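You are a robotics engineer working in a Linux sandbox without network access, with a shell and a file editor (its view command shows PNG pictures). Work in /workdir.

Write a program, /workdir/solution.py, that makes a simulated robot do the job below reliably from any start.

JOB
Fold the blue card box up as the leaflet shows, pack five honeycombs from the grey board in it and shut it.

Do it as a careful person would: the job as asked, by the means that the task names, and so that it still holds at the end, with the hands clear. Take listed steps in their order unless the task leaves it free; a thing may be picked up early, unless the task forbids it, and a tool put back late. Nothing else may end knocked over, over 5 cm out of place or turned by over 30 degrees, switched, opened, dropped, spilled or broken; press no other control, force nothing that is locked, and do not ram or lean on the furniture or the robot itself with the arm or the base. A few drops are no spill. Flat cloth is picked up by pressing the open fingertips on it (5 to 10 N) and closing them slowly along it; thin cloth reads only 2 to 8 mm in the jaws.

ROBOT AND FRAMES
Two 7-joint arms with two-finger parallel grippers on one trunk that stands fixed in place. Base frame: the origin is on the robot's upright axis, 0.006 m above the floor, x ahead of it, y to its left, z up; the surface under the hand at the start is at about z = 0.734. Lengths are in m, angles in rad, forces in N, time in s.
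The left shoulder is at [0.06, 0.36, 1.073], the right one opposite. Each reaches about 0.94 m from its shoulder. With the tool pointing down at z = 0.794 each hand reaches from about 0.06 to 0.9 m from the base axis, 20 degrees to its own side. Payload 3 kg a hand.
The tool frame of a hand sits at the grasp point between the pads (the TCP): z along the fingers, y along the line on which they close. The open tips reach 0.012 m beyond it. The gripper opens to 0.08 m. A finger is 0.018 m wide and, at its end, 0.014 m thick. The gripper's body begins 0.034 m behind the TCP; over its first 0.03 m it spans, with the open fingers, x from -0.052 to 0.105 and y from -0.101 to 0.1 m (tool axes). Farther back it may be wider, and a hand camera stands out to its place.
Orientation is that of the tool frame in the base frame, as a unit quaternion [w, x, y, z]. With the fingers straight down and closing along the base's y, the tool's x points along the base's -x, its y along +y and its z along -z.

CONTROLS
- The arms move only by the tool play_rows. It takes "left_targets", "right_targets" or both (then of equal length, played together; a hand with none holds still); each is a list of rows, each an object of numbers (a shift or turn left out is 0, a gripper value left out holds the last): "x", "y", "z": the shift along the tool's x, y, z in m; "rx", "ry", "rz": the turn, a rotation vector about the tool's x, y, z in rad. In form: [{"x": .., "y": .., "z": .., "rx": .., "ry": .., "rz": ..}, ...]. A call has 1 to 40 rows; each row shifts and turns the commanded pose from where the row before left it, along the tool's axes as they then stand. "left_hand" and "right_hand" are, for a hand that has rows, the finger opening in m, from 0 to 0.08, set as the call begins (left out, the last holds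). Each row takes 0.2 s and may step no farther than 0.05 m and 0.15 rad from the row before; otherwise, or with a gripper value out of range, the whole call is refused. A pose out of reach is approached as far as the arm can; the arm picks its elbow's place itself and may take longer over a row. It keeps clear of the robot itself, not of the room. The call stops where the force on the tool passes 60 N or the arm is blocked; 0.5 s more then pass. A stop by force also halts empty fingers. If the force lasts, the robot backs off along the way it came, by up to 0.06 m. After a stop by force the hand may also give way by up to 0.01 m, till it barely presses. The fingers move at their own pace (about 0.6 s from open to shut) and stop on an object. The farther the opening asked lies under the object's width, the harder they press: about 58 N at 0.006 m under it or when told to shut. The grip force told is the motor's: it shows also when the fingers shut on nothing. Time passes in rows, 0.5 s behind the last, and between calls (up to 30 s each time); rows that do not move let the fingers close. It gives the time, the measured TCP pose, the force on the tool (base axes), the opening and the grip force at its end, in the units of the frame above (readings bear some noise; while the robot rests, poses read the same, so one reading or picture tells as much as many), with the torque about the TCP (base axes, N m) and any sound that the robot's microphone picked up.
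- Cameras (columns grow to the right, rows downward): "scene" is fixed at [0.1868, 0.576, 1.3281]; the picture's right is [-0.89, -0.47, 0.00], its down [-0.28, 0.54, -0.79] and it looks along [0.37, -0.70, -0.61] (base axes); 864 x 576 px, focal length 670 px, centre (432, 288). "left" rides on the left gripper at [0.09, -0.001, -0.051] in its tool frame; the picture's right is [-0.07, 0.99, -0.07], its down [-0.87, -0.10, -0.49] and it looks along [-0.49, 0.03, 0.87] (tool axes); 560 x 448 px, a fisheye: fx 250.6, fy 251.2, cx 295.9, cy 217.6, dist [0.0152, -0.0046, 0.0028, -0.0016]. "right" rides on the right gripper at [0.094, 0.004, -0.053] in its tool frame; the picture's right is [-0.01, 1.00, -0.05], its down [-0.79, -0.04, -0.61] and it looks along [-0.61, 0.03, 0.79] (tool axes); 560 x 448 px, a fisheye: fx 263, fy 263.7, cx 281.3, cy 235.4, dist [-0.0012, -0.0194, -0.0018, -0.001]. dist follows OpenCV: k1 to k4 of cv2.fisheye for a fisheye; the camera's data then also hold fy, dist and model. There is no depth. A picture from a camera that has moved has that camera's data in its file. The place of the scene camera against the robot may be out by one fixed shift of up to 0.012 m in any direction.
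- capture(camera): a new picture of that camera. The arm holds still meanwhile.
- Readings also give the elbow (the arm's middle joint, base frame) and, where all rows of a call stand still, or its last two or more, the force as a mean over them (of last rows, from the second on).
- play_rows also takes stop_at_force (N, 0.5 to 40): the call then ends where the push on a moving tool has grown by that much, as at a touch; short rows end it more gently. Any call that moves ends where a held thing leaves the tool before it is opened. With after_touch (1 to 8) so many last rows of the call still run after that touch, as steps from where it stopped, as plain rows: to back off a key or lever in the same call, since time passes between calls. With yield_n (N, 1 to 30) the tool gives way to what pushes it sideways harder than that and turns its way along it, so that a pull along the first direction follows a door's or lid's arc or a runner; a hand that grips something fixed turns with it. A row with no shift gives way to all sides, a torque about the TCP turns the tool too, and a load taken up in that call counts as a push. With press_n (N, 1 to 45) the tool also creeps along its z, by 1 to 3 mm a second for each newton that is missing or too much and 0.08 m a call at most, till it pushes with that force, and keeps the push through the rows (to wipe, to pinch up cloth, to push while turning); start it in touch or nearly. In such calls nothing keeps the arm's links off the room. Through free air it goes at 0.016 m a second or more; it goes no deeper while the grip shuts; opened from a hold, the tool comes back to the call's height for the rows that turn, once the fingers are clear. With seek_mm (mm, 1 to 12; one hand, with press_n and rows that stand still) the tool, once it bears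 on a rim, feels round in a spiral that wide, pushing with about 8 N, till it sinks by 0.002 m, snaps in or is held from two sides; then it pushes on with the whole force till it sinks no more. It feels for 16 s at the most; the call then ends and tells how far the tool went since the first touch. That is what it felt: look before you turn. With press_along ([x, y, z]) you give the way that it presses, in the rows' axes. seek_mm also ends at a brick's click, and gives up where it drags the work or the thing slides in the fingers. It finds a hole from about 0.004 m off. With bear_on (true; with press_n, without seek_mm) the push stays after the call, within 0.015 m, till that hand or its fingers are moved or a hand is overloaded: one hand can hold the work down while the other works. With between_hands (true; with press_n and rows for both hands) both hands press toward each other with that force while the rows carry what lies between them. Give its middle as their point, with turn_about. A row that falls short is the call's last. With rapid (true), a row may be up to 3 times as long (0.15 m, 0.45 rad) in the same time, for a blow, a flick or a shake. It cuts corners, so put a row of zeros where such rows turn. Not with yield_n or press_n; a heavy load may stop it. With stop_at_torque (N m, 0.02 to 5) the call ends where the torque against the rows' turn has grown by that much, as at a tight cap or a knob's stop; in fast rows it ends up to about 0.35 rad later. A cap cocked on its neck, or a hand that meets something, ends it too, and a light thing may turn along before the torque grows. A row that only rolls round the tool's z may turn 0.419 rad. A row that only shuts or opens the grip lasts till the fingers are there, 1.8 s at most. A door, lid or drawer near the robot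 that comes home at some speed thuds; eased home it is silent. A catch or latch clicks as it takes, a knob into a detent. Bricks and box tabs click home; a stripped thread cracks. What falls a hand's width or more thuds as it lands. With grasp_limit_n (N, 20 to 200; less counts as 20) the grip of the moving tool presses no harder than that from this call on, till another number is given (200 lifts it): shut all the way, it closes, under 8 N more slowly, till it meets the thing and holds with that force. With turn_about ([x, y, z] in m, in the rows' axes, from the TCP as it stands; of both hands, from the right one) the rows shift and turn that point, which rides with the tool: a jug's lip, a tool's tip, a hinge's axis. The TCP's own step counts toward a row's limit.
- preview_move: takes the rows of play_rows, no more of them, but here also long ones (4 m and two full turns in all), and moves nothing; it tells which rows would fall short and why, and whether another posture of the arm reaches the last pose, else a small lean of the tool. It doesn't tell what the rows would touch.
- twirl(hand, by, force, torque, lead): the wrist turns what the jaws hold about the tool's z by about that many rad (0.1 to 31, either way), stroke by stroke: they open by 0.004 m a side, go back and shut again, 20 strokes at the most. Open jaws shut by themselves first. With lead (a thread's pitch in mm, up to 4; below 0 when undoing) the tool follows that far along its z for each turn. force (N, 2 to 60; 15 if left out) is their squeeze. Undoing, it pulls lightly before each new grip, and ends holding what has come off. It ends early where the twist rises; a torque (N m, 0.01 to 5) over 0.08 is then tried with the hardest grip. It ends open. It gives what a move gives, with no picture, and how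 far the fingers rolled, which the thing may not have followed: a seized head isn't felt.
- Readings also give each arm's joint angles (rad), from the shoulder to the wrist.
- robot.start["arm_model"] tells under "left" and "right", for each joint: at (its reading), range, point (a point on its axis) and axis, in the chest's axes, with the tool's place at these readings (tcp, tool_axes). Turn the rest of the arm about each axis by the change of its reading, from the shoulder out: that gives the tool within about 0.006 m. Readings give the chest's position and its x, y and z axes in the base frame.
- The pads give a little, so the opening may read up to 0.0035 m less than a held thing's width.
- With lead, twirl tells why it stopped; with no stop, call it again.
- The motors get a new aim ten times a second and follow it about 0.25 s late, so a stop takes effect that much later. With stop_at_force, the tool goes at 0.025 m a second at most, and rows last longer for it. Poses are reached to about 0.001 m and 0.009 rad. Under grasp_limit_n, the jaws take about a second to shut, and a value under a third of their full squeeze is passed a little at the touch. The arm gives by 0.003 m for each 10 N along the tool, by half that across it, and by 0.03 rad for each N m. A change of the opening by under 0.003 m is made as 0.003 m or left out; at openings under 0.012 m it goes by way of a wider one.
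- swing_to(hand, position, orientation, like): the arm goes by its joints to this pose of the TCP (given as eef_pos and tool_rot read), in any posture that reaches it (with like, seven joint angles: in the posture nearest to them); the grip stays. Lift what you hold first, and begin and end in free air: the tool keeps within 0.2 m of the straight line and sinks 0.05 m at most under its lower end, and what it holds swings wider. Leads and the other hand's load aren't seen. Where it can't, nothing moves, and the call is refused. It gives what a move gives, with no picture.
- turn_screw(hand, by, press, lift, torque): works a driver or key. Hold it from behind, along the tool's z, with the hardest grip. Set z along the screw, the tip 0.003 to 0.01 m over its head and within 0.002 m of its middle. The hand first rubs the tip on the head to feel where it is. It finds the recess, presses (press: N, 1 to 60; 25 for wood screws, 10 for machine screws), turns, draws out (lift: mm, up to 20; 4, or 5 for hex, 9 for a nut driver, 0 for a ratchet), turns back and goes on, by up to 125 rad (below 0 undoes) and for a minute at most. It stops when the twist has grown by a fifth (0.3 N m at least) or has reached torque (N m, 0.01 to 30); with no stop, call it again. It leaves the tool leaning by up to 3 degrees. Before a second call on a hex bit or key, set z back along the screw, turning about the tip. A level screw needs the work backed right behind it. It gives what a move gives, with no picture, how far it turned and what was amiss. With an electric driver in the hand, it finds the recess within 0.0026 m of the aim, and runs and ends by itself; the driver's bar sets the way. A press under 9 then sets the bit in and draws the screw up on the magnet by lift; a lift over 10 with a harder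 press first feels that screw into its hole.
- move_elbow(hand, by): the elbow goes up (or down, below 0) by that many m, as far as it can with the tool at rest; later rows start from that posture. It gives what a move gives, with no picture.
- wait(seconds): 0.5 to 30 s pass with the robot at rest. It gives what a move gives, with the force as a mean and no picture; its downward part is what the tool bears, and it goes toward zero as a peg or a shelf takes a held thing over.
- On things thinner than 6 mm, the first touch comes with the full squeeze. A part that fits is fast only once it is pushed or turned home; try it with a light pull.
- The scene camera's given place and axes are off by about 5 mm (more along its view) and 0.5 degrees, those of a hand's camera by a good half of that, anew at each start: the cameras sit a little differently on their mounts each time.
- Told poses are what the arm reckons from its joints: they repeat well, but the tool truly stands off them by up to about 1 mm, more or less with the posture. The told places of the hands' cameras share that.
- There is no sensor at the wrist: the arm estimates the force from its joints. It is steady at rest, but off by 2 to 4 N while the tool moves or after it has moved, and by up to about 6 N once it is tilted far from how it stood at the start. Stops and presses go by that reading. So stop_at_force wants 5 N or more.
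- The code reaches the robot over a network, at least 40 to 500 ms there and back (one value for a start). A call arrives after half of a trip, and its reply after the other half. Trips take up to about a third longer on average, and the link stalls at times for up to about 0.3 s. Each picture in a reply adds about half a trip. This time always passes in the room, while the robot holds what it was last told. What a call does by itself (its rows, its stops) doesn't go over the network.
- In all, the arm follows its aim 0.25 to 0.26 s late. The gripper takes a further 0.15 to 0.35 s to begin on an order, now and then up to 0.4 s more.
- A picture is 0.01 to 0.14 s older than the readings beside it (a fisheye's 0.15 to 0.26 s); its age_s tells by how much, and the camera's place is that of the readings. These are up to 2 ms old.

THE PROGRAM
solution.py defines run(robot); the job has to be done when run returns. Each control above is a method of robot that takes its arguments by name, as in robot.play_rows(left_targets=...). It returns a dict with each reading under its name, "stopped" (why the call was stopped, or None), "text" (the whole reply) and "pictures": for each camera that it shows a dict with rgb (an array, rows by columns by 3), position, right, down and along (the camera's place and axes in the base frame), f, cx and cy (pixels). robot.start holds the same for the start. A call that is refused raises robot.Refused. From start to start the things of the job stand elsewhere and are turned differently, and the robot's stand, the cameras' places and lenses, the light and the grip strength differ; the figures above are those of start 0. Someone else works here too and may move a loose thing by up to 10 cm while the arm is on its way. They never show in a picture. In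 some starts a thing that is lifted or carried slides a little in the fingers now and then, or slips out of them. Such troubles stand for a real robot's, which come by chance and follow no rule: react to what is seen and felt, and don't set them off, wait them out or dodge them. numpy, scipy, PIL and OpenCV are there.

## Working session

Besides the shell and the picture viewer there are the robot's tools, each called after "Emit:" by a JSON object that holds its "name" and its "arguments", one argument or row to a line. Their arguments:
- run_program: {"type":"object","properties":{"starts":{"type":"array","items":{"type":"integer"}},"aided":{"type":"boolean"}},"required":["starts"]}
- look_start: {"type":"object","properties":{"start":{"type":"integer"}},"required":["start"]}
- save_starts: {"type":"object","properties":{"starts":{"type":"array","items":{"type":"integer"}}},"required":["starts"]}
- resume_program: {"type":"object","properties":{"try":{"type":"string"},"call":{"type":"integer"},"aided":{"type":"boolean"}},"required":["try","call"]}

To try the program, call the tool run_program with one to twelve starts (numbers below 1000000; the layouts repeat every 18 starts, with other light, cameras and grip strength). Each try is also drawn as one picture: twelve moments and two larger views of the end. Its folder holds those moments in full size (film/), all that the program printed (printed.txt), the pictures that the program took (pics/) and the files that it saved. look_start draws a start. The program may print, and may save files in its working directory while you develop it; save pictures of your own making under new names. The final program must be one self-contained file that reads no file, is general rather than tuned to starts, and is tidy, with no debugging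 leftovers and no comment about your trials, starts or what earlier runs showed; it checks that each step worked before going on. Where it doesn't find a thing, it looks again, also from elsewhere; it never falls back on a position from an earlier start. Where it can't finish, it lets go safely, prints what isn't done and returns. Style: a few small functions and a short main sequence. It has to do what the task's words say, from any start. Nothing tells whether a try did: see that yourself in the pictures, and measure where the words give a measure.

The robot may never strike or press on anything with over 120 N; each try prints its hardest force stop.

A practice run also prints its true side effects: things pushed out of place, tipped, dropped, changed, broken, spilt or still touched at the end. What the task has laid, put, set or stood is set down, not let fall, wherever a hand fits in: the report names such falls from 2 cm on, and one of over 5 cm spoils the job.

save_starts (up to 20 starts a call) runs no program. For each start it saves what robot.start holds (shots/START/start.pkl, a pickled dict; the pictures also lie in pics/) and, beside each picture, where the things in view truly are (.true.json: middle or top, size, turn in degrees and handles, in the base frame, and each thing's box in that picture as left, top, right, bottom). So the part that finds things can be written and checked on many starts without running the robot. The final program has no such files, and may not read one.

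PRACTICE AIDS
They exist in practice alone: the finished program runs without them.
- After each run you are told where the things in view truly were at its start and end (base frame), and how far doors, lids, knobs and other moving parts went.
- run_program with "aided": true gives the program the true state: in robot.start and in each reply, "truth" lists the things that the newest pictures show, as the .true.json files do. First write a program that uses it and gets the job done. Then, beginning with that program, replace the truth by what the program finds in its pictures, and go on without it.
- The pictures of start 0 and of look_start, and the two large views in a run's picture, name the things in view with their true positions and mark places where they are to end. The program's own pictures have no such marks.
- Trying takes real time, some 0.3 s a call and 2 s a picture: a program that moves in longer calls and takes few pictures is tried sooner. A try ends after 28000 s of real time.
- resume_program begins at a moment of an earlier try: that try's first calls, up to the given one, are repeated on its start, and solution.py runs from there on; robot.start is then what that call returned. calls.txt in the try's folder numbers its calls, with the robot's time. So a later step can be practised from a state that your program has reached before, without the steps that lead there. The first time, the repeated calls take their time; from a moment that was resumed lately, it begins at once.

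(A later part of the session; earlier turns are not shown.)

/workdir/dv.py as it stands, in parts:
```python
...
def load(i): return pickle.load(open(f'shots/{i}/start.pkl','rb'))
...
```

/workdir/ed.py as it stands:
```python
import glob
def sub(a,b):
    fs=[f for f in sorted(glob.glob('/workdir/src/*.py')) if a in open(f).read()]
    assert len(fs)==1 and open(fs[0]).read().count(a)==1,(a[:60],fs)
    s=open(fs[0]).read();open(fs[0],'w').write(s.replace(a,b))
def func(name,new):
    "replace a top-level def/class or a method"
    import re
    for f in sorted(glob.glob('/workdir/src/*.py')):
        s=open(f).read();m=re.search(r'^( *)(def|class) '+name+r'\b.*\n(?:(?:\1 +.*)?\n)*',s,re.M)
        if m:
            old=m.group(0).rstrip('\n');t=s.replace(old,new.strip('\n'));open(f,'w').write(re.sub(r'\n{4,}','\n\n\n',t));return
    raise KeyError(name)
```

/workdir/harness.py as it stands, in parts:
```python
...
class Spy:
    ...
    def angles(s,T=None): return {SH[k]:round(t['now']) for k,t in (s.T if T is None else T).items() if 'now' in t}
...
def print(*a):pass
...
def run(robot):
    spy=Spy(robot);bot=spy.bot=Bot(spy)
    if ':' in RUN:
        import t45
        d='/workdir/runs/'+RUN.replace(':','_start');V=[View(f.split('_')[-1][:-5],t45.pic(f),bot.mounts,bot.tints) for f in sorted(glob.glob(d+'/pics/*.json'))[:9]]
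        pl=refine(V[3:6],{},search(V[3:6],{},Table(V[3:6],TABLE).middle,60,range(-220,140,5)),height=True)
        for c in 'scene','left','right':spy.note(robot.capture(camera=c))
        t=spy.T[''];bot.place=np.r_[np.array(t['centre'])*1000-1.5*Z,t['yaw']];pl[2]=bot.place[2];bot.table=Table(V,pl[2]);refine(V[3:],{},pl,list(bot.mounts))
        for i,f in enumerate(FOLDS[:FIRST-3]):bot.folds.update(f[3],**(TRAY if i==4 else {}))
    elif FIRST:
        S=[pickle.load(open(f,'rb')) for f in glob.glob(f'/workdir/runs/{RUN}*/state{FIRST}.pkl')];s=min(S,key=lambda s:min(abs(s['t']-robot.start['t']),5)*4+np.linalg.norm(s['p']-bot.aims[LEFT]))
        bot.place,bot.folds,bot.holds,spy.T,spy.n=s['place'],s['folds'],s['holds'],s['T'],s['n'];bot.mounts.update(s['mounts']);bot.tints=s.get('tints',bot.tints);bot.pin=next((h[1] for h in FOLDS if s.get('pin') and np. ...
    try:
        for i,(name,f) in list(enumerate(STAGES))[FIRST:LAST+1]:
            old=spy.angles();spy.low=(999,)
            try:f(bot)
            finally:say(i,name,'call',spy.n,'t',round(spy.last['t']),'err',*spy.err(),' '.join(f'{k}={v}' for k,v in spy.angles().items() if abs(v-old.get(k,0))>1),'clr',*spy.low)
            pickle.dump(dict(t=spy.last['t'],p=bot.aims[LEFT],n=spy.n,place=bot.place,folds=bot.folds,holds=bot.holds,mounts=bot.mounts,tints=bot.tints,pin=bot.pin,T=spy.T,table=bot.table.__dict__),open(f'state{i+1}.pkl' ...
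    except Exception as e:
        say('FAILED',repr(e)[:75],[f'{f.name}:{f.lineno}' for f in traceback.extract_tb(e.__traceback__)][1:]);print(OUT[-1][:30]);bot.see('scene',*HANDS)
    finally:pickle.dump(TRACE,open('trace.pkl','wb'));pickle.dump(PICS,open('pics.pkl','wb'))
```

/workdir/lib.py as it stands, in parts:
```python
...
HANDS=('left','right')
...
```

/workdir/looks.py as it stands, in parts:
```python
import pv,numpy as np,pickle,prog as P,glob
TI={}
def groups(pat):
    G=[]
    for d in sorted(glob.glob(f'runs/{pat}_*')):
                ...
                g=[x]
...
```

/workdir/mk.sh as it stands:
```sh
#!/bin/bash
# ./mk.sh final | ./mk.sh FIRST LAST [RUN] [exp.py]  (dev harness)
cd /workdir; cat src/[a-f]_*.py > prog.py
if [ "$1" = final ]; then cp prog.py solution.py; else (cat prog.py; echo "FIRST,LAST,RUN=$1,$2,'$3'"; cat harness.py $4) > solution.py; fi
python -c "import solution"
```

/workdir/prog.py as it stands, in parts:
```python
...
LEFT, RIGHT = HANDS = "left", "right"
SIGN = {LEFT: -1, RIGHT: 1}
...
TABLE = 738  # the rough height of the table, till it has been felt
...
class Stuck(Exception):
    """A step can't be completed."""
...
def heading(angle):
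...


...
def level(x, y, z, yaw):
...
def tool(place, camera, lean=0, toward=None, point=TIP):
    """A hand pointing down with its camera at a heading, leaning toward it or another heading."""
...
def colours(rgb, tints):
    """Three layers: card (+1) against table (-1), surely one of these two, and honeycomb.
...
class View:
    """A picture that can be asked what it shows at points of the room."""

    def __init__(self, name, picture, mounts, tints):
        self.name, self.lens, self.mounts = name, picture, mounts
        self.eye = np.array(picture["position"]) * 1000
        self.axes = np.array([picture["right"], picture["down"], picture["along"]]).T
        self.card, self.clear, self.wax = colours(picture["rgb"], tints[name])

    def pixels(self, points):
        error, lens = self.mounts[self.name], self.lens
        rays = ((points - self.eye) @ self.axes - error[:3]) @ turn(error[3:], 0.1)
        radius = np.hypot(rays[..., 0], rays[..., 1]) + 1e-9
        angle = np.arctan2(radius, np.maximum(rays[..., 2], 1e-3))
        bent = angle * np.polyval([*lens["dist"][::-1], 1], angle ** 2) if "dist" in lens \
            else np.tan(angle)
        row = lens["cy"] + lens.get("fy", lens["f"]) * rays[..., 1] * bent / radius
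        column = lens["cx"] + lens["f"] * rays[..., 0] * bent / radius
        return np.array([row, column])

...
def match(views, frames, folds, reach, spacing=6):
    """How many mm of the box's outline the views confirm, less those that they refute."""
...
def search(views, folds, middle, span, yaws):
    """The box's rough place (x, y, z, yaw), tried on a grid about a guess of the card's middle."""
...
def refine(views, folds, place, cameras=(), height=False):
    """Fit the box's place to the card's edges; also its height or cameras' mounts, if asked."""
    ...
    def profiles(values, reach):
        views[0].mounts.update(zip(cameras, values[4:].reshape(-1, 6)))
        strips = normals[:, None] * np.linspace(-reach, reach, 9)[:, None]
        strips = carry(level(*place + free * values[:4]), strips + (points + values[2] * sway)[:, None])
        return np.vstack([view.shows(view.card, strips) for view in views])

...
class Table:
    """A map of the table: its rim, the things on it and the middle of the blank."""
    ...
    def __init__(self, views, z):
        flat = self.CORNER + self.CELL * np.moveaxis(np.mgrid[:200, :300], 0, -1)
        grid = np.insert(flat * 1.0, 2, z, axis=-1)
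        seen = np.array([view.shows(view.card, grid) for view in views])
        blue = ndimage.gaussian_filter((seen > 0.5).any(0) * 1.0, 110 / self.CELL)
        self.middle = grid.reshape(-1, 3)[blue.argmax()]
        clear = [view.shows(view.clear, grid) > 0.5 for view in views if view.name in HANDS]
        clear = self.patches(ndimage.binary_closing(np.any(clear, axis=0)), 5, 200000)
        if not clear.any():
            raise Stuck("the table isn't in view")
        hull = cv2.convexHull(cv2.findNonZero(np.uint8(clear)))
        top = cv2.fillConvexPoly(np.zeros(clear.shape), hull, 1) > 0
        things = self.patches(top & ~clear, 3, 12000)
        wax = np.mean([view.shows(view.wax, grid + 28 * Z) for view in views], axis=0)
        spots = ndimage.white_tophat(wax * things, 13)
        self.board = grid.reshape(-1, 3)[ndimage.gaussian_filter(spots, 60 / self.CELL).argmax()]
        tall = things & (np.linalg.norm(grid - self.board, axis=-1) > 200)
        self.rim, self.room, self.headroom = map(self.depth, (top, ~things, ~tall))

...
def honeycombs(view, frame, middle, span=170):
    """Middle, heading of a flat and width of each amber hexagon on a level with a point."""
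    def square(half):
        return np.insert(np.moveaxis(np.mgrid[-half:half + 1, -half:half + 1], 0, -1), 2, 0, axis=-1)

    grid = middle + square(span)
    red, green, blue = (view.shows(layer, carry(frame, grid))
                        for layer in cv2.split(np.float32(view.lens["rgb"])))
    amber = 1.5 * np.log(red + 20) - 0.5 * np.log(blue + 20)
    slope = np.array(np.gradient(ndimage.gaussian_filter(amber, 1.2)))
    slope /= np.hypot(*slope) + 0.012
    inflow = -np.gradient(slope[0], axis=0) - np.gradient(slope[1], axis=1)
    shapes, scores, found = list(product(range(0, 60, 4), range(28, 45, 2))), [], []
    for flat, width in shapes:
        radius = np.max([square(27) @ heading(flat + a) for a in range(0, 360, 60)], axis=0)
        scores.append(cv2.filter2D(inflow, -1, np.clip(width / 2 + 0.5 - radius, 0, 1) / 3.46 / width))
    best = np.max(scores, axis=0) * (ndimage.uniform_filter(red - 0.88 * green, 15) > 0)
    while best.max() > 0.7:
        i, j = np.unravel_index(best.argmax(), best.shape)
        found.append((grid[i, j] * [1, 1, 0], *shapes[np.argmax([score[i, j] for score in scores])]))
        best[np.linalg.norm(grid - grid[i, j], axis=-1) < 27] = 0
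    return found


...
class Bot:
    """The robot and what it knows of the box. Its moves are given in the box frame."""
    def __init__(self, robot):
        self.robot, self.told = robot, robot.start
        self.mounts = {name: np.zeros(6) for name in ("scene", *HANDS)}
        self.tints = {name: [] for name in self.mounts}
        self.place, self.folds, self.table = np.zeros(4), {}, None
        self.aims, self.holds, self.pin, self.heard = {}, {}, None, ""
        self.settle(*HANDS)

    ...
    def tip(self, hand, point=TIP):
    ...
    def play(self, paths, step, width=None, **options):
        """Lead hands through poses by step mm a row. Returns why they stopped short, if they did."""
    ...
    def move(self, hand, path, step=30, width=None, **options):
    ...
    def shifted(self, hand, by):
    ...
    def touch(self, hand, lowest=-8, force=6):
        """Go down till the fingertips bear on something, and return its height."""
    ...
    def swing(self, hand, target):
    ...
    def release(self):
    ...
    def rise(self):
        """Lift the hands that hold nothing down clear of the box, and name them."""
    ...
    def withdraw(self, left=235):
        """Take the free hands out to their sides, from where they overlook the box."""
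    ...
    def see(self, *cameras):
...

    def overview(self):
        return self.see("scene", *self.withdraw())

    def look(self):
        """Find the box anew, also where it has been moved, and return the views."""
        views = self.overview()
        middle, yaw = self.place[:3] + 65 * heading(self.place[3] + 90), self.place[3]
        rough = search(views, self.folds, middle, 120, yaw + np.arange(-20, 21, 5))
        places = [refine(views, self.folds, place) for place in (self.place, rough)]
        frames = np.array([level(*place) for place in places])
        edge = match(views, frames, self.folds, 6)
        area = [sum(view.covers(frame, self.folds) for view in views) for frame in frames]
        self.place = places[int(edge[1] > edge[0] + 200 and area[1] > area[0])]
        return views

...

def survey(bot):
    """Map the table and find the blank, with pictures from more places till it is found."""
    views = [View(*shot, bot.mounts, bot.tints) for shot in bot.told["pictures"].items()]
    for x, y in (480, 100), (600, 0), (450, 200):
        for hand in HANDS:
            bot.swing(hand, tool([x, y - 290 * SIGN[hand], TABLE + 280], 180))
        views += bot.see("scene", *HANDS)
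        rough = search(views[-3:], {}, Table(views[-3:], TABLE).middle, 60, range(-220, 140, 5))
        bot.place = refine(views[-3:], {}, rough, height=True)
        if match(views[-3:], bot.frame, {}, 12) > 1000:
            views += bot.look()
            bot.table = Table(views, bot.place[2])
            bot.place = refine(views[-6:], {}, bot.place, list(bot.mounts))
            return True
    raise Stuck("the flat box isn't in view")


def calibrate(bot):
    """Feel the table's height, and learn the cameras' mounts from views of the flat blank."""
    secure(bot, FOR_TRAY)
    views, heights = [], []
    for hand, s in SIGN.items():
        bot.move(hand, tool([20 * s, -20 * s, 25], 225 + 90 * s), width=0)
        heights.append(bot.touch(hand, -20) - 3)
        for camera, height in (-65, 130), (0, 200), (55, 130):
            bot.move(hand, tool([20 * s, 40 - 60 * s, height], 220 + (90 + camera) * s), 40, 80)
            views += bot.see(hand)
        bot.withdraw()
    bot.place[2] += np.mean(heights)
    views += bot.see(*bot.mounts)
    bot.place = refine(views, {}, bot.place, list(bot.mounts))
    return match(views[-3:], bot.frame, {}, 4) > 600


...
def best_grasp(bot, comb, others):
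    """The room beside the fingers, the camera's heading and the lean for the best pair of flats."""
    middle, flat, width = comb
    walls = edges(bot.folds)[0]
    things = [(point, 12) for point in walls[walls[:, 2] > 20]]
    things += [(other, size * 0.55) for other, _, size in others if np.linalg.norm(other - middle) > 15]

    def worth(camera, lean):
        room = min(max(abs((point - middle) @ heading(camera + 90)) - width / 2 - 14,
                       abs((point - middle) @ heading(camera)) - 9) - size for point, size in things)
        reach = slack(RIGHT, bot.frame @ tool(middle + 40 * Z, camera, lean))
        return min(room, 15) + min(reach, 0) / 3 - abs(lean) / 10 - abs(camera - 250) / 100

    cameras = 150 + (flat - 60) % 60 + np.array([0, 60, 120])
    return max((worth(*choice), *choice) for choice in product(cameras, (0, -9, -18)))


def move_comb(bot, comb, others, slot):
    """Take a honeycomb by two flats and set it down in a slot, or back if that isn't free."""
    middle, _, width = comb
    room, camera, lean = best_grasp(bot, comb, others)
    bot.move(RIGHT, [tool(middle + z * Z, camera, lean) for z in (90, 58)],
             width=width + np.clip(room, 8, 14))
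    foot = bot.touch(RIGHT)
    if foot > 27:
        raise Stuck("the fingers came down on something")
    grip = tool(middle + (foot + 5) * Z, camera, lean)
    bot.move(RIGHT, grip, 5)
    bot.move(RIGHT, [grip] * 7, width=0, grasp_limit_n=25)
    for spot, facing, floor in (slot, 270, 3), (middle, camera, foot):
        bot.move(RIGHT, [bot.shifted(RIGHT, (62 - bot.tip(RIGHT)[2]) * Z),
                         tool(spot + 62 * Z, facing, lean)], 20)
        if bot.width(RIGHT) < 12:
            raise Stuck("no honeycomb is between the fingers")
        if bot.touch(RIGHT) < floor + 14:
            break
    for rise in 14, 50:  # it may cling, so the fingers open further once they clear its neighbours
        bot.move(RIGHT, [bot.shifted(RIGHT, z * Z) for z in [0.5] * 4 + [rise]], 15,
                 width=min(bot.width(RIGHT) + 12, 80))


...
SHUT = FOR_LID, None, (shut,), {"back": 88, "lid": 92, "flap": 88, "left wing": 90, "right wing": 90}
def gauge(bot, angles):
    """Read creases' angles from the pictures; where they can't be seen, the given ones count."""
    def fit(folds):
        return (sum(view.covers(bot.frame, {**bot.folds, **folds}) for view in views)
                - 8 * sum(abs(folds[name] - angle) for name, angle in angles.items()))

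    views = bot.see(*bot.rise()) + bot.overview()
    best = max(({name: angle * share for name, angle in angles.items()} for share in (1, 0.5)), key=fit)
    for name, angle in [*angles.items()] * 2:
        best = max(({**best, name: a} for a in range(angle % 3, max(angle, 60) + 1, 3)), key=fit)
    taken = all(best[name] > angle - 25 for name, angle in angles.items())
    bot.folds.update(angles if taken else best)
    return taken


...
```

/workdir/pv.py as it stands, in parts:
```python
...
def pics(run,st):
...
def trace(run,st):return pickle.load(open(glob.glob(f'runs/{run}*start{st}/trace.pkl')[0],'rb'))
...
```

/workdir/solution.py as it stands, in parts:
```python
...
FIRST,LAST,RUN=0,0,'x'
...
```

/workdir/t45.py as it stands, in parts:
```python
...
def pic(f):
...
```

```bash
cd /workdir && ls; ls runs | tail -30; cat sm.py; cat t39.py; cat t47.py; cat t45.py
```

```text
M.pkl
__pycache__
ana.py
combcol.npy
dv.py
e1.py
e2.py
e3.py
ed.py
exp66.py
exp67.py
exp70.py
ff.py
geo.py
harness.py
kin.py
lg.py
lib.py
looks.py
mk.sh
off.py
pics
prog.py
pv.py
runs
s2.py
shots
show.py
sm.py
solution.py
src
src_064
src_065
src_069
start0
steps.py
t1.py
t10.py
t11.py
t12.py
t13.py
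t14.py
t15.py
t16.py
t17.py
t18.py
t19.py
t2.py
t20.py
t21.py
t22.py
t23.py
t24.py
t25.py
t26.py
t27.py
t28.py
t29.py
t3.py
t30.py
t31.py
t32.py
t33.py
t34.py
t35.py
t36.py
t37.py
t38.py
t39.py
t4.py
t40.py
t41.py
t42.py
t43.py
t44.py
t45.py
t46.py
t47.py
t48.py
t49.py
t5.py
t50.py
t6.py
t7.py
t8.py
t9.py
v
063_start15
064_start11
064_start12
064_start15
064_start16
064_start17
064_start3
064_start6
065_start108
065_start109
065_start110
065_start113
065_start116
065_start117
065_start122
065_start123
066_start117
067_start123
068_start123
069_start129
069_start130
069_start132
069_start133
069_start134
069_start135
069_start136
069_start138
069_start139
069_start141
070_start141
import sys,glob,re
for d in sorted(glob.glob(f'runs/{sys.argv[1]}_*')):
    st=int(d.split('start')[1]);print('==',st,'layout',st%18);low=(999,'');ang={};worst=0
    for l in open(d+'/dev.txt'):
        l=l.rstrip()
        if l[0].isdigit():
            m=re.search(r'clr (-?\d+)(.*)',l);low=min(low,(int(m[1]),m[2]+' st'+l.split()[0]));ang.update(re.findall(r'(\w+)=(-?\d+)',l));last=l.split('err')[0]
        elif 'held thing' in l and 'latch' in l or "'click, click'" in l and 'latch' in l: pass
        elif l.startswith('   slide') or l.startswith('   drag'):
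            e=re.search(r'err \[(.*)\]',l)[1].split()
            if max(abs(float(x)) for x in e)>6:print(l)
        elif l.startswith('   secure'):
            e=re.search(r'\[(.*)\]',l)[1].split()
            if max(abs(float(x)) for x in e[:2])>3.5:print(l)
        else:print(re.sub(r"stopped in row \d+ |\{'stopped': '|; the comm.*|\(the readings.*",'',l)[:170])
    print('  ',last,'clr',*low,' '.join(f'{k}={v}' for k,v in ang.items() if not 85<=int(v)<=95))
import pv,sys,glob,numpy as np
for d in sorted(glob.glob(f'runs/{sys.argv[1]}_*')):
    st=int(d.split('start')[1]);import pickle,prog as P
    L=pickle.load(open(d+'/pics.pkl','rb'));x=[x for x in L if len(x[7])==5][-1];t=x[6][''];F=np.linalg.inv(P.level(*np.array(t['centre'])*1000,t['yaw']))
    print(st,x[0],*[(F@np.r_[np.array(c['centre'])*1000,1])[:3].round().astype(int) for c in x[7]],[round(c['tilt']) for c in x[7]])
import glob,sys
run,st,n=sys.argv[1:]
ps=sorted(glob.glob(f'runs/{run}_start{st}/pics/*.png'));C=[l.split() for l in open(f'runs/{run}_start{st}/calls.txt')];caps=[c[0] for c in C if c[-1]=='capture']
k=[i for i,p in enumerate(ps) if f'/{n}_' in p][0];c=int(caps[k-len(ps)]);print(' '.join(f'{x[0]}:{x[1]}:{x[-1][0]}' for x in C if x[0].isdigit() and c<=int(x[0])<c+14))
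"peer pictures of an unaided try: RUN START X Y YAW Z"
import sys,glob,json,cv2,numpy as np,prog as P
from dv import grid,save
def pic(f):
    p=json.load(open(f));p['rgb']=cv2.imread(f[:-4]+'png')[...,::-1].copy();return p
def peers(run,st,place,tray=True):
    F=P.level(*place)
    for f in sorted(glob.glob(f'runs/{run}_start{st}/pics/*_right.json')):
        n=int(f.split('/')[-1][:3]);e=P.carry(np.linalg.inv(F),np.array(json.load(open(f))['position'])*1000)[0]
        if n>330 and (np.hypot(*e[:2])<25)==tray:yield n,P.View('right',pic(f),{'right':np.zeros(6)},{'right':[]}),e
if __name__=='__main__':
    ims=[]
    for a in sys.argv[1:]:
        run,st,x,y,yaw,z=a.split(':');place=[float(x),float(y),float(z),float(yaw)];F=P.level(*place)
        for n,v,e in list(peers(run,st,place))[1:8]:
            C=[c for c in P.honeycombs(v,F,21*P.Z) if max(abs(c[0]))<=85];print(st,n,*[f'({c[0][0]:.0f},{c[0][1]:.0f} w{c[2]})' for c in C])
            g=np.insert(np.moveaxis(np.mgrid[-90:91,-90:91],0,-1),2,21,axis=-1)*1.
            im=np.uint8(np.dstack([v.shows(l,P.carry(F,g)) for l in cv2.split(np.float32(v.lens['rgb']))]))
            for c in C:cv2.circle(im,(int(c[0][1]+90),int(c[0][0]+90)),3,(255,0,0),-1)
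            ims.append(np.rot90(im).copy())
    save('a',grid(ims,7))
```

```bash
cd /workdir; diff -rq src src_069; grep -l gauge t*.py; cat pv.py; cat t48.py; cat t50.py; cat dv.py
```

```text
t38.py
import pickle,cv2,glob,sys,numpy as np
from dv import grid,save,load
import prog as P
np.set_printoptions(precision=1,suppress=True,linewidth=220)
def pics(run,st):
    L=pickle.load(open(glob.glob(f'runs/{run}*start{st}/pics.pkl')[0],'rb'))
    for x in L:x[2]['rgb']=cv2.imdecode(x[2]['rgb'],1)
    return L
def trace(run,st):return pickle.load(open(glob.glob(f'runs/{run}*start{st}/trace.pkl')[0],'rb'))
def layers(rgb,t=None):
    c,_,w=P.colours(rgb,t or []);return np.dstack([w*255,np.maximum(-c,0)*150+w*160+np.maximum(c,0)*120,np.maximum(c,0)*255]).astype(np.uint8)
def rs(im,w=320,h=240):return cv2.resize(im,(w,h),interpolation=cv2.INTER_AREA)
def show(run,st,a=0,b=9999):
    old={};le=0
    for r in trace(run,st):
        if a<=r['n']<=b:
            print(r['n'],round(r['t']),r['st'][-1],'S'*r['stop'],*[f"{h[0]} {r['tip'][h]} F{r['F'][h].round().astype(int)} w{r['W'][h]:.0f}" for h in r['hands']],' '.join(f'{k}={v}' for k,v in r['A'].items() if abs(v-old.get(k,0))>1),*(('e',*r['err']) if r['err'] and np.linalg.norm(r['err'][0]-le)>1.5 else ''));le=r['err'][0] if r['err'] and np.linalg.norm(r['err'][0]-le)>1.5 else le
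            old.update({k:v for k,v in r['A'].items() if abs(v-old.get(k,0))>1})
if __name__=='__main__':show(sys.argv[1],*map(int,sys.argv[2:]))
import glob,numpy as np,cv2,t45,pv,prog as P
from dv import *
fs=sorted(glob.glob('runs/069_start136/pics/*.json'));M={c:np.zeros(6) for c in('scene','left','right')};TI={c:[] for c in M}
V=[P.View(f.split('_')[-1][:-5],t45.pic(f),M,TI) for f in fs[:9]+fs[-9:]]
pl=np.array([535,137,731,-40.]);pl=P.refine(V[-9:],{},pl,list(M));print(pl,M,[P.match([v],P.level(*pl),{},4) for v in V[-9:]],{k:np.median(v,0).round(2).tolist() for k,v in TI.items()})
ims=[pv.rs(v.lens['rgb'],300,225) for v in V[-3:]]
for v in V[-3:]:
    la=pv.layers(v.lens['rgb'],TI[v.name])
    for r,c in v.pixels(P.carry(P.level(*pl),P.edges({})[0])).T:cv2.circle(la,(round(c),round(r)),1,(255,0,0),-1)
    ims.append(pv.rs(la,300,225))
save('a',grid(ims,3))
import pv,glob,prog as P,numpy as np,pickle,cv2
R=[]
for d in sorted(glob.glob('runs/06[24]_*')+glob.glob('runs/05[89]_*')):
    try:n0=pickle.load(open(d+'/state14.pkl','rb'))['n']
    except Exception:continue
    L=pickle.load(open(d+'/pics.pkl','rb'));k=0
    for i,x in enumerate(L):
        if x[0]>n0 and x[1]=='right' and L[i-1][0]!=x[0]-1 and (i+1==len(L) or L[i+1][0]!=x[0]+1):
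            k+=1
            if k not in(2,3,5,9,10,13,16):continue
            x[2]['rgb']=cv2.imdecode(x[2]['rgb'],1);v=P.View('right',x[2],x[5],{'right':[]});F=P.level(*x[3]);I=np.linalg.inv(F);e=P.carry(I,v.eye)[0];z=21 if np.hypot(*e[:2])<25 else 36
            T=[v.pixels(np.array([t['centre']])*1000+[0,0,8])[:,0] for t in x[7]]
            for c in P.honeycombs(v,F,np.r_[e[:2].round(),z]):
                if (max(abs(c[0]))<=85)!=(z==21):continue
                g=c[0]+[0,0,z]+np.array([(a,b,0) for a in(-6,0,6) for b in(-6,0,6)]);rgb=[round(v.shows(np.float32(v.lens['rgb'][...,k]),P.carry(F,g)).mean()) for k in range(3)]
                p=v.pixels(P.carry(F,g[4:5]))[:,0];R.append((min([99]+[np.linalg.norm(p-t) for t in T])<14,*rgb))
R=np.array(R);np.save('combcol.npy',R)
im=np.full((300,560,3),255,np.uint8)
for t,r,g,b in R:cv2.circle(im,(int(r*2),int(290-200*b/r)),2,(0,150,0) if t else(255,0,0),-1)
for y in .5,.75,1:cv2.line(im,(0,int(290-200*y)),(560,int(290-200*y)),(200,200,200))
for x in 100,150,200:cv2.line(im,(2*x,0),(2*x,300),(200,200,200))
from dv import save
save('b',im);print(len(R),(R[:,0]==0).sum())
import json,numpy as np,pickle,cv2
def load(i): return pickle.load(open(f'shots/{i}/start.pkl','rb'))
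def truth(i):
    T={}
    for c in ['scene','left','right']:
        for t in json.load(open(f'shots/{i}/pics/000_{c}.true.json'))['things']:
            T[(t['name'],tuple(t.get('centre',[0])))]=t
    return list(T.values())
def project(cam,P):
    P=np.asarray(P,float)
    q=(P-np.array(cam['position']))@np.array([cam['right'],cam['down'],cam['along']]).T
    if 'dist' in cam:
        r=np.hypot(q[...,0],q[...,1])+1e-12;th=np.arctan2(r,q[...,2]);k=cam['dist']
        s=th*(1+k[0]*th**2+k[1]*th**4+k[2]*th**6+k[3]*th**8)/r
    else: s=1/np.maximum(q[...,2],1e-6)
    return np.stack([cam['cx']+cam['f']*s*q[...,0],cam['cy']+cam.get('fy',cam['f'])*s*q[...,1]],-1)
def top(cam,x0,x1,y0,y1,z,res):
    X,Y=np.meshgrid(np.arange(x1,x0,-res),np.arange(y1,y0,-res),indexing='ij')
    uv=project(cam,np.stack([X,Y,X*0+z],-1)).astype(np.float32)
    return cv2.remap(np.asarray(cam['rgb']),uv[...,0],uv[...,1],cv2.INTER_LINEAR)
def save(n,im): cv2.imwrite('v/'+n+'.png',im[...,::-1] if im.ndim==3 else im)
def grid(ims,n):
    ims=list(ims)
    while len(ims)%n: ims.append(ims[0]*0)
    return np.vstack([np.hstack(ims[i:i+n]) for i in range(0,len(ims),n)])
```

```bash
cd /workdir; cat t38.py; grep -n "SH *=" -A6 lib.py | head -20
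```

```text
from looks import *
import sys
np.set_printoptions(precision=1,suppress=True,linewidth=200)
class B(P.Bot):
    def __init__(s,g):s.place,s.folds,s.V=g['place'],g['folds'],views(g)
    def overview(s):return s.V
for pat in sys.argv[1:]:
  TR={}
  for g in groups(pat):
    if len(g['g'])==2:
        tr=TR.setdefault(g['st'],{r['n']:r for r in pv.trace(pat,g['st'])})
        prev=tr.get(g['n']-1)
        if prev and any('gauge' in s for s in prev['st']):continue
        b=B(g);b.look();d=b.place-g['place'];n=np.linalg.norm(d*[1,1,0,2])
        if n>5:print(g['st'],g['n'],stage(g['folds']),round(n,1),'seen err',err(b.place,g['true']),'known err',err(g['place'],g['true']))
20:SH={'left side':'LS','right side':'RS','back wall':'BW','front wall':'FW','wall top':'WT','inner wall':'IW','lid':'LID','lid flap':'FLAP','left lid wing':'LW','right lid wing':'RW','left back ear':'LBE','right back ear':'RBE','left front ear':'LFE','right front ear':'RFE'}
21-class Bot:
22-    """all in mm; poses are given in frame self.F"""
23-    def __init__(s,robot):
24-        s.robot=robot;s.r=dict(robot.start);s.F=np.eye(4);s.aim={h:s.meas(h) for h in HANDS};s.shots=[];s.arms={h:kin.Arm(s.r if 'arm_model' in s.r else pickle.load(open('/workdir/shots/11/start.pkl','rb')),h) for h in HANDS};s.log=[]
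25-    def meas(s,h):
26-        return pose(np.array(s.r[h+'_eef_pos'])*1000,Rot.from_quat(s.r[h+'_tool_rot'],scalar_first=True).as_matrix())
```

```bash
cd /workdir && cat > t51.py <<'EOF'
"gauge with and without the scene view: positives and (next fold) negatives"
import pv,prog as P,numpy as np,glob,pickle,sys,collections
NM={'front':'front wall','flap':'lid flap','left wing':'left lid wing','right wing':'right lid wing','back':'back wall','top':'wall top','inner':'inner wall'}
ST={3+i:f[3] for i,f in enumerate(P.FOLDS)};ST[15]=P.SHUT[3]
R=collections.Counter()
def g(x,V,folds,ang):
    b=P.Bot.__new__(P.Bot);b.place,b.folds=x[3],dict(folds);b.see=lambda *a:[];b.rise=lambda:[];b.overview=lambda:V
    return P.gauge(b,ang),[b.folds[k] for k in ang]
for d in sorted(sum((glob.glob(f'runs/{p}_*') for p in sys.argv[1:]),[])):
    run,st=d[5:8],int(d.split('start')[1]);L=pv.pics(run,st);tr={r['n']:r for r in pv.trace(run,st)}
    if L[0][0]>10:continue
    TI={c:[] for c in('scene','left','right')}
    for x in L[:12]:P.colours(x[2]['rgb'],TI[x[1]])
    ends={int(f.split('state')[1][:-4])-1:pickle.load(open(f,'rb'))['n'] for f in glob.glob(d+'/state*.pkl')}
    for i,x in enumerate(L):
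        isg=lambda n:n not in tr or any('gauge' in s for s in tr[n]['st'])
        if x[1]!='scene' or x[0]-1 not in tr or not isg(x[0]-1):continue
        a=x[0]
        while isg(a-1):a-=1
        b=x[0]
        G=[y for y in L[:i] if y[0]>=a]+[x]
        for y in L[i+1:i+3]:
            if y[0]==G[-1][0]+1 and y[1]!='scene':G.append(y)
            else:break
        s=min([k for k,n in ends.items() if n>=x[0]] or [max(ends)+1])
        if s not in ST:continue
        T=G[-1][6];now=lambda k:T[NM.get(k,k)]['now'];V=[P.View(y[1],y[2],dict(y[5]),TI) for y in G]
        f=dict(x[4])
        if s>=8:f.update(P.TRAY)
        for kind,folds,ang in ('this',f,ST[s]),('next',{**f,**ST[s]},ST.get(s+1+(s==13))):
            if not ang:continue
            true=all(now(k)>v-25 for k,v in ang.items())
            for nm,vs in ('all',V),('hands',[v for v in V if v.name!='scene']):
                ok,got=g(x,vs,folds,ang);R[kind,nm,ok==true]+=1
                if ok!=true:print(run,st,'stage',s,kind,nm,'said',ok,got,'true',[round(now(k)) for k in ang],flush=True)
print(sorted(R.items()))
EOF
cat src/[a-f]_*.py > prog.py; (timeout 560 python t51.py 064 > /tmp/g1.txt 2>&1 &) ; timeout 560 python t51.py 062 > /tmp/g2.txt 2>&1; sleep 5; cat /tmp/g1.txt /tmp/g2.txt
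```

```text
064 11 stage 5 next all said True [76, 76] true [-20, -12]
064 11 stage 5 next hands said True [76, 76] true [-20, -12]
064 11 stage 13 next hands said True [88, 92, 88, 90, 90] true [37, 0, 56, 94, 93]
064 12 stage 5 next all said True [76, 76] true [-12, -10]
064 12 stage 5 next hands said True [76, 76] true [-12, -10]
064 12 stage 13 next all said True [88, 92, 88, 90, 90] true [38, 0, 54, 94, 93]
064 12 stage 13 next hands said True [88, 92, 88, 90, 90] true [38, 0, 54, 94, 93]
064 15 stage 5 next all said True [76, 76] true [-19, -12]
064 15 stage 5 next hands said True [76, 76] true [-19, -12]
064 15 stage 13 next all said True [88, 92, 88, 90, 90] true [37, 3, 55, 92, 93]
064 15 stage 13 next hands said True [88, 92, 88, 90, 90] true [37, 3, 55, 92, 93]
064 16 stage 5 next all said True [76, 76] true [-14, -11]
064 16 stage 5 next hands said True [76, 76] true [-14, -11]
064 16 stage 13 next all said True [88, 92, 88, 90, 90] true [38, 0, 56, 95, 93]
064 16 stage 13 next hands said True [88, 92, 88, 90, 90] true [38, 0, 56, 95, 93]
064 17 stage 5 next all said True [76, 76] true [-24, -11]
064 17 stage 5 next hands said True [76, 76] true [-24, -11]
064 17 stage 13 next all said True [88, 92, 88, 90, 90] true [36, 0, 56, 95, 94]
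064 17 stage 13 next hands said True [88, 92, 88, 90, 90] true [36, 0, 56, 95, 94]
064 3 stage 5 next all said True [76, 76] true [-14, -10]
064 3 stage 5 next hands said True [76, 76] true [-14, -10]
064 3 stage 7 next all said True [35] true [0]
064 3 stage 7 next hands said True [35] true [0]
064 3 stage 13 next all said True [88, 92, 88, 90, 90] true [37, 0, 56, 95, 94]
064 3 stage 13 next hands said True [88, 92, 88, 90, 90] true [37, 0, 56, 95, 94]
064 6 stage 5 next all said True [76, 76] true [-11, -8]
064 6 stage 5 next hands said True [76, 76] true [-11, -8]
064 6 stage 12 next all said False [5, 60] true [13, 95]
064 6 stage 12 next hands said False [5, 60] true [13, 95]
064 6 stage 13 next all said True [88, 92, 88, 90, 90] true [37, 0, 55, 93, 94]
064 6 stage 13 next hands said True [88, 92, 88, 90, 90] true [37, 0, 55, 93, 94]
[(('next', 'all', False), 15), (('next', 'all', True), 67), (('next', 'hands', False), 16), (('next', 'hands', True), 66), (('this', 'all', True), 89), (('this', 'hands', True), 89)]
062 0 stage 5 next all said True [76, 76] true [-14, -11]
062 0 stage 5 next hands said True [76, 76] true [-14, -11]
062 1 stage 5 next all said True [76, 76] true [-9, -7]
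062 1 stage 5 next hands said True [76, 76] true [-9, -7]
062 11 stage 5 next all said True [76, 76] true [-18, -13]
062 11 stage 5 next hands said True [76, 76] true [-18, -13]
062 11 stage 7 this all said True [90] true [52]
062 11 stage 7 this hands said True [90] true [52]
062 11 stage 7 next all said True [35] true [0]
062 11 stage 7 next hands said True [35] true [0]
062 11 stage 7 this all said True [90] true [52]
062 11 stage 7 this hands said True [90] true [52]
062 11 stage 7 next all said True [35] true [0]
062 11 stage 7 next hands said True [35] true [0]
062 13 stage 5 next all said True [76, 76] true [-9, -11]
062 13 stage 5 next hands said True [76, 76] true [-9, -11]
062 14 stage 5 next all said True [76, 76] true [-18, -12]
062 14 stage 5 next hands said True [76, 76] true [-18, -12]
062 14 stage 13 next all said True [88, 92, 88, 90, 90] true [38, 0, 55, 94, 94]
062 14 stage 13 next hands said True [88, 92, 88, 90, 90] true [38, 0, 55, 94, 94]
062 15 stage 5 next all said True [76, 76] true [-17, -12]
062 15 stage 5 next hands said True [76, 76] true [-17, -12]
062 15 stage 7 next hands said True [35] true [0]
062 3 stage 5 next all said True [76, 76] true [-16, -11]
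062 3 stage 5 next hands said True [76, 76] true [-16, -11]
062 3 stage 7 next all said True [35] true [0]
062 3 stage 7 next hands said True [35] true [0]
062 5 stage 5 next all said True [76, 76] true [-18, -11]
062 5 stage 5 next hands said True [76, 76] true [-18, -11]
062 6 stage 5 next all said True [76, 76] true [-12, -11]
062 6 stage 5 next hands said True [76, 76] true [-12, -11]
062 8 stage 3 next hands said True [85] true [0]
```

```bash
cd /workdir; cat > t52.py <<'EOF'
"survey with and without the scene view"
import t45,prog as P,numpy as np,glob,sys,re
np.set_printoptions(precision=0,suppress=True,linewidth=200)
for d in sorted(sum((glob.glob(f'runs/{p}_*') for p in sys.argv[1:]),[])):
    fs=sorted(glob.glob(d+'/pics/*.json'))[:9];out=[]
    for hands in 0,1:
        M={c:np.zeros(6) for c in('scene','left','right')};TI={c:[] for c in M}
        V=[P.View(f.split('_')[-1][:-5],t45.pic(f),M,TI) for f in fs];A=V[3:6]
        if hands:V,A=([v for v in X if v.name!='scene'] for X in (V,A))
        pl=P.refine(A,{},P.search(A,{},P.Table(A,P.TABLE).middle,60,range(-220,140,5)),height=True)
        T=P.Table(V,pl[2]);out.append((pl,[P.match([v],P.level(*pl),{},12) for v in A],T.board[:2],np.linalg.norm(P.Table(A,P.TABLE).middle[:2]-pl[:2]-65*P.heading(pl[3]+90)[:2])))
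    a,b=out;print(d[5:],int(d.split('start')[1])%18,a[0],'diff',b[0]-a[0],'match',*a[1],'|',*b[1],'board',a[2],b[2]-a[2],'mid %.0f %.0f'%(a[3],b[3]),flush=True)
EOF
(timeout 560 python t52.py 069 064 > /tmp/g1.txt 2>&1 &) ; timeout 560 python t52.py 065 062 > /tmp/g2.txt 2>&1; sleep 5; cat /tmp/g1.txt /tmp/g2.txt
```

```text
064_start11 11 [437.  40. 749. -85.] diff [ 0. -1. -0.  0.] match 978 1128 1236 | 1128 1230 board [ 555. -235.] [-10.  10.] mid 7 8
064_start12 12 [ 538.   -1.  747. -116.] diff [ 0.  0. -0.  0.] match 702 1326 1248 | 1344 1248 board [ 500. -295.] [5. 0.] mid 6 8
064_start15 15 [436. 291. 741. -21.] diff [-0. -0.  0.  0.] match 66 1242 816 | 1242 816 board [ 490. -100.] [5. 0.] mid 17 27
064_start16 16 [ 519.   51.  731. -101.] diff [ 0.  0. -0. -0.] match -288 1410 1338 | 1410 1338 board [ 470. -155.] [-10.   0.] mid 17 12
064_start17 17 [ 544.   85.  745. -101.] diff [ 0.  0. -0. -0.] match 282 1350 1380 | 1350 1380 board [ 510. -190.] [10. 15.] mid 8 8
064_start3 3 [393. 289. 739.  10.] diff [-0. -0. -0. -0.] match 396 906 702 | 906 696 board [595. -15.] [5. 5.] mid 29 38
064_start6 6 [464. 157. 734.  46.] diff [0. 0. 0. 0.] match -636 1068 840 | 1068 840 board [ 450. -170.] [ 5. -5.] mid 39 39
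069_start129 3 [398. 294. 730.   9.] diff [-1.  0. -0.  0.] match 510 894 498 | 864 498 board [600. -10.] [10.  0.] mid 40 58
069_start130 4 [572.  -3. 733.  28.] diff [0. 0. 0. 0.] match -672 1182 1404 | 1176 1398 board [ 485. -315.] [5. 5.] mid 21 21
069_start132 6 [461. 155. 732.  46.] diff [-0.  0.  0. -0.] match 150 1080 888 | 1080 888 board [ 455. -155.] [5. 5.] mid 51 36
069_start133 7 [550.  82. 735. -98.] diff [-1.  0. -0.  0.] match 120 1158 1152 | 1158 1182 board [ 600. -200.] [5. 0.] mid 10 14
069_start134 8 [668. 207. 750. -18.] diff [-2. -0. -1.  1.] match 1284 1386 1344 | 1374 1380 board [ 645. -145.] [ 5. 10.] mid 15 17
069_start135 9 [506. 274. 744. -75.] diff [ 6.  3. -6.  1.] match -948 1050 78 | 1152 408 board [540. -35.] [15. 10.] mid 34 19
069_start136 10 [ 421. -787.  738.  -65.] diff [ 19. 977.  -5.  16.] match 72 0 -1392 | 1260 1170 board [ 570. -200.] [65.  5.] mid 85 12
069_start138 12 [ 532.   11.  751. -116.] diff [ 7. -4. -3.  0.] match 1014 1296 630 | 1344 1230 board [ 515. -285.] [ -5. -10.] mid 5 3
069_start139 13 [ 502. -127.  739. -141.] diff [-0. -0. -0.  0.] match -252 1314 1374 | 1314 1374 board [ 380. -335.] [ 0. 10.] mid 4 11
069_start141 15 [435. 295. 743. -21.] diff [ 0.  0. -0. -0.] match -24 1422 738 | 1416 738 board [ 495. -100.] [5. 0.] mid 9 16
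062_start0 0 [514.   1. 740. -15.] diff [  2.  -2. -10.  -0.] match 66 1374 828 | 1128 1338 board [ 550. -285.] [0. 0.] mid 24 18
062_start1 1 [577.   6. 741.  19.] diff [-1. -0.  0. -0.] match 984 1332 1308 | 1326 1308 board [ 680. -300.] [-5.  0.] mid 16 20
062_start11 11 [437.  40. 749. -85.] diff [ 0. -1. -0.  0.] match 972 1128 1236 | 1122 1224 board [ 560. -240.] [-15.  15.] mid 7 7
062_start13 13 [ 505. -128.  744. -140.] diff [ 1.  4. -6. -0.] match 1068 546 1374 | 732 1386 board [ 385. -325.] [10.  5.] mid 7 12
062_start14 14 [476.  11. 743. -91.] diff [-0. -0.  1. -0.] match -384 1368 1374 | 1374 1374 board [ 500. -215.] [-5.  5.] mid 20 16
062_start15 15 [436. 291. 741. -21.] diff [-0. -0.  0.  0.] match 54 1248 810 | 1248 810 board [ 495. -100.] [ 0. -5.] mid 13 26
062_start3 3 [393. 289. 739.  10.] diff [-0.  0. -0. -0.] match 402 900 708 | 900 702 board [595. -15.] [5. 5.] mid 29 38
062_start5 5 [487. 136. 736. -53.] diff [ 0. -0.  0.  0.] match 474 1392 1374 | 1398 1374 board [ 505. -120.] [10. 10.] mid 11 18
062_start6 6 [464. 157. 733.  46.] diff [0. 0. 0. 0.] match -660 1080 846 | 1080 846 board [ 450. -170.] [ 5. -5.] mid 39 39
062_start8 8 [659. 211. 748. -18.] diff [ 1. -0. -1. -0.] match 1398 1398 684 | 1398 738 board [ 635. -135.] [0. 0.] mid 14 13
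065_start108 0 [513.   5. 737. -16.] diff [ 0.  0. -1.  0.] match 210 1284 1368 | 1290 1374 board [ 550. -295.] [0. 5.] mid 17 14
065_start109 1 [575.   7. 742.  19.] diff [-0.  1. -1.  0.] match 96 1296 1404 | 1308 1398 board [ 675. -305.] [5. 5.] mid 10 18
065_start110 2 [ 599.  104.  749. -131.] diff [ 2. -1. -1. -0.] match 1404 1416 1224 | 1404 1356 board [ 580. -200.] [-15.  15.] mid 4 10
065_start113 5 [483. 137. 735. -53.] diff [-0. -0.  0.  0.] match 444 1374 1350 | 1380 1350 board [ 480. -150.] [20. 20.] mid 11 18
065_start116 8 [669. 205. 743. -18.] diff [ 0.  1. -0.  0.] match 660 1404 1386 | 1404 1386 board [ 645. -145.] [-5.  0.] mid 18 13
065_start117 9 [512. 276. 740. -75.] diff [-0.  0. -0. -0.] match 636 1374 786 | 1386 792 board [530. -45.] [10. 10.] mid 15 15
065_start122 14 [470.  15. 750. -92.] diff [-4.  2.  3.  1.] match 330 960 1302 | 960 1326 board [ 515. -195.] [-15.  -5.] mid 2 15
065_start123 15 [439. 294. 745. -21.] diff [ 2. -2. -3.  0.] match 1392 1362 666 | 1380 840 board [495. -95.] [ 5. -5.] mid 14 18
```

```bash
cd /workdir && cat > /tmp/e.py <<'EOF'
import sys;sys.path.insert(0,'/workdir')
from ed import *
# 1 clinging honeycomb
func('let_go','''
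    def set_free(self, hand):
        """Open the grip on a thing that stands. Wax clings, so the fingers slide down off it."""
        height, width = self.tip(hand)[2], self.width(hand)
        self.move(hand, [self.shifted(hand, 0 * Z)] * 4, width=width + 6)
        for force in 15, 30:
            if self.touch(hand, force=force) < height - 2.5:
                break
        self.move(hand, [self.shifted(hand, z * Z) for z in [3] * 4 + [60]], 15, width + 12)

    def let_go(self):
        """Set down what a hand carries, loosen the grips and get clear."""
        for hand in HANDS:
            grips = self.told[f"{hand}_gripper_force"] > 10 and hand not in self.holds
            if grips and 25 < self.width(hand) < 60:
                self.touch(hand)
                self.set_free(hand)
            elif grips and 1 < self.width(hand) < 60:
                self.play({hand: [self.shifted(hand, Z)] * 4}, 3, self.width(hand) + 14)
        self.release()
''')
sub('''    for rise in 14, 50:  # it may cling, so the fingers open further once they clear its neighbours
        bot.move(RIGHT, [bot.shifted(RIGHT, z * Z) for z in [0.5] * 4 + [rise]], 15,
                 width=min(bot.width(RIGHT) + 12, 80))
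''','''    bot.set_free(RIGHT)
''')
# 2 wrist range
sub('''    cameras = 150 + (flat - 60) % 60 + np.array([0, 60, 120])
''','''    first = 160 - bot.place[3]  # the wrist rolls no farther
    cameras = first + (flat + 30 - first) % 60 + np.array([0, 60, 120])
''')
# 3 colour
sub('''    best = np.max(scores, axis=0) * (ndimage.uniform_filter(red - 0.88 * green, 15) > 0)
''','''    red, green, blue = (ndimage.uniform_filter(layer, 15) for layer in (red, green, blue))
    best = np.max(scores, axis=0) * (red > 0.88 * green) * ((blue < 0.57 * red) | (red > 200))
''')
# 4 hand cameras only
sub('''        bent = angle * np.polyval([*lens["dist"][::-1], 1], angle ** 2) if "dist" in lens \\
            else np.tan(angle)
        row = lens["cy"] + lens.get("fy", lens["f"]) * rays''','''        bent = angle * np.polyval([*lens["dist"][::-1], 1], angle ** 2)
        row = lens["cy"] + lens["fy"] * rays''')
sub('''"""A picture that can be asked''','''"""A hand camera's picture that can be asked''')
sub(''' for view in views if view.name in HANDS]''',''' for view in views]''')
sub('''{name: np.zeros(6) for name in ("scene", *HANDS)}
        self.tints = {name: [] for name in self.mounts}''','''{hand: np.zeros(6) for hand in HANDS}
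        self.tints = {hand: [] for hand in HANDS}''')
sub('''    def overview(self):
        return self.see("scene", *self.withdraw())

''','')
sub('''        views = self.overview()''','''        views = self.see(*self.withdraw())''')
sub('''bot.see(*bot.rise()) + bot.overview()''','''bot.see(*bot.rise()) + bot.see(*bot.withdraw())''')
func('survey','''
def survey(bot):
    """Map the table and find the blank, with pictures from more places till it is found."""
    earlier = [View(hand, bot.robot.start["pictures"][hand], bot.mounts, bot.tints) for hand in HANDS]
    for x, y in (480, 100), (600, 0), (450, 200):
        for hand in HANDS:
            bot.swing(hand, tool([x, y - 290 * SIGN[hand], TABLE + 280], 180))
        views = bot.see(*HANDS)
        rough = search(views, {}, Table(views, TABLE).middle, 84, range(-220, 140, 5))
        bot.place = refine(views, {}, rough, height=True)
        if match(views, bot.frame, {}, 12) > 1000:
            views += bot.look()
            bot.table = Table(earlier + views, bot.place[2])
            bot.place = refine(views, {}, bot.place, HANDS)
            return True
        earlier += views
    raise Stuck("the flat box isn't in view")
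''')
sub('''    views += bot.see(*bot.mounts)
    bot.place = refine(views, {}, bot.place, list(bot.mounts))
    return match(views[-3:], bot.frame, {}, 4) > 600''','''    views += bot.see(*HANDS)
    bot.place = refine(views, {}, bot.place, HANDS)
    return match(views[-2:], bot.frame, {}, 4) > 600''')
# 5 gauge also starts from the angles before
sub('''    best = max(({name: angle * share for name, angle in angles.items()} for share in (1, 0.5)), key=fit)
''','''    best = max(({name: share * angle + (1 - share) * bot.folds.get(name, 0)
                 for name, angle in angles.items()} for share in (1, 0.5, 0)), key=fit)
''')
EOF
python /tmp/e.py && ./mk.sh final && grep -n scene prog.py
sed -i 's/b.see=lambda \*a:\[\];b.rise=lambda:\[\];b.overview=lambda:V/b.see=lambda *a:V if a else [];b.rise=lambda:[];b.withdraw=lambda:[1]/; s/for nm,vs in (.all.,V),(\(.*\)):$/for nm,vs in [(\1)]:/' t51.py; grep -n "for nm" t51.py
(timeout 500 python t51.py 064 > /tmp/g1.txt 2>&1 &) ; timeout 500 python t51.py 062 > /tmp/g2.txt 2>&1; sleep 5; cat /tmp/g1.txt /tmp/g2.txt
```

```text
33:            for nm,vs in [('hands',[v for v in V if v.name!='scene'])]:
064 11 stage 5 next hands said True [76, 76] true [-20, -12]
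064 12 stage 5 next hands said True [76, 76] true [-12, -10]
064 15 stage 5 next hands said True [76, 76] true [-19, -12]
064 16 stage 5 next hands said True [76, 76] true [-14, -11]
064 17 stage 5 next hands said True [76, 76] true [-24, -11]
064 3 stage 5 next hands said True [76, 76] true [-14, -10]
064 3 stage 7 next hands said True [35] true [0]
064 6 stage 5 next hands said True [76, 76] true [-11, -8]
064 6 stage 12 next hands said False [5, 60] true [13, 95]
[(('next', 'hands', False), 9), (('next', 'hands', True), 73), (('this', 'hands', True), 89)]
062 0 stage 5 next hands said True [76, 76] true [-14, -11]
062 1 stage 5 next hands said True [76, 76] true [-9, -7]
062 11 stage 5 next hands said True [76, 76] true [-18, -13]
062 11 stage 7 this hands said True [90] true [52]
062 11 stage 7 next hands said True [35] true [0]
062 11 stage 7 this hands said True [90] true [52]
062 11 stage 7 next hands said True [35] true [0]
062 13 stage 5 next hands said True [76, 76] true [-9, -11]
062 14 stage 5 next hands said True [76, 76] true [-18, -12]
062 15 stage 5 next hands said True [76, 76] true [-17, -12]
062 15 stage 7 next hands said True [35] true [0]
062 3 stage 5 next hands said True [76, 76] true [-16, -11]
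062 3 stage 7 next hands said True [35] true [0]
062 5 stage 5 next hands said True [76, 76] true [-18, -11]
062 6 stage 5 next hands said True [76, 76] true [-12, -11]
062 8 stage 3 next hands said True [85] true [0]
062 8 stage 5 next hands said True [76, 76] true [-21, -12]
062 8 stage 12 next hands said True [38, 54] true [12, 96]
[(('next', 'hands', False), 16), (('next', 'hands', True), 102), (('this', 'hands', False), 2), (('this', 'hands', True), 119)]
```

```bash
cd /workdir; python - <<'EOF'
s=open('harness.py').read()
s=s.replace("sorted(glob.glob(d+'/pics/*.json'))[:9]]","[f for f in sorted(glob.glob(d+'/pics/*.json')) if 'scene' not in f][:6]]")
s=s.replace("V[3:6]","V[2:4]").replace("refine(V[3:]","refine(V[2:]")
s=s.replace("bot.see('scene',*HANDS)","[spy.capture(camera=c) for c in('scene',*HANDS)]")
s=s.replace("    elif FIRST:\n","        if FIRST==14 and 25<bot.width(RIGHT)<45:bot.set_free(RIGHT);spy.capture(camera='right')\n    elif FIRST:\n")
open('harness.py','w').write(s)
EOF
./mk.sh 14 15 069:141
```

```text
(no output)
```

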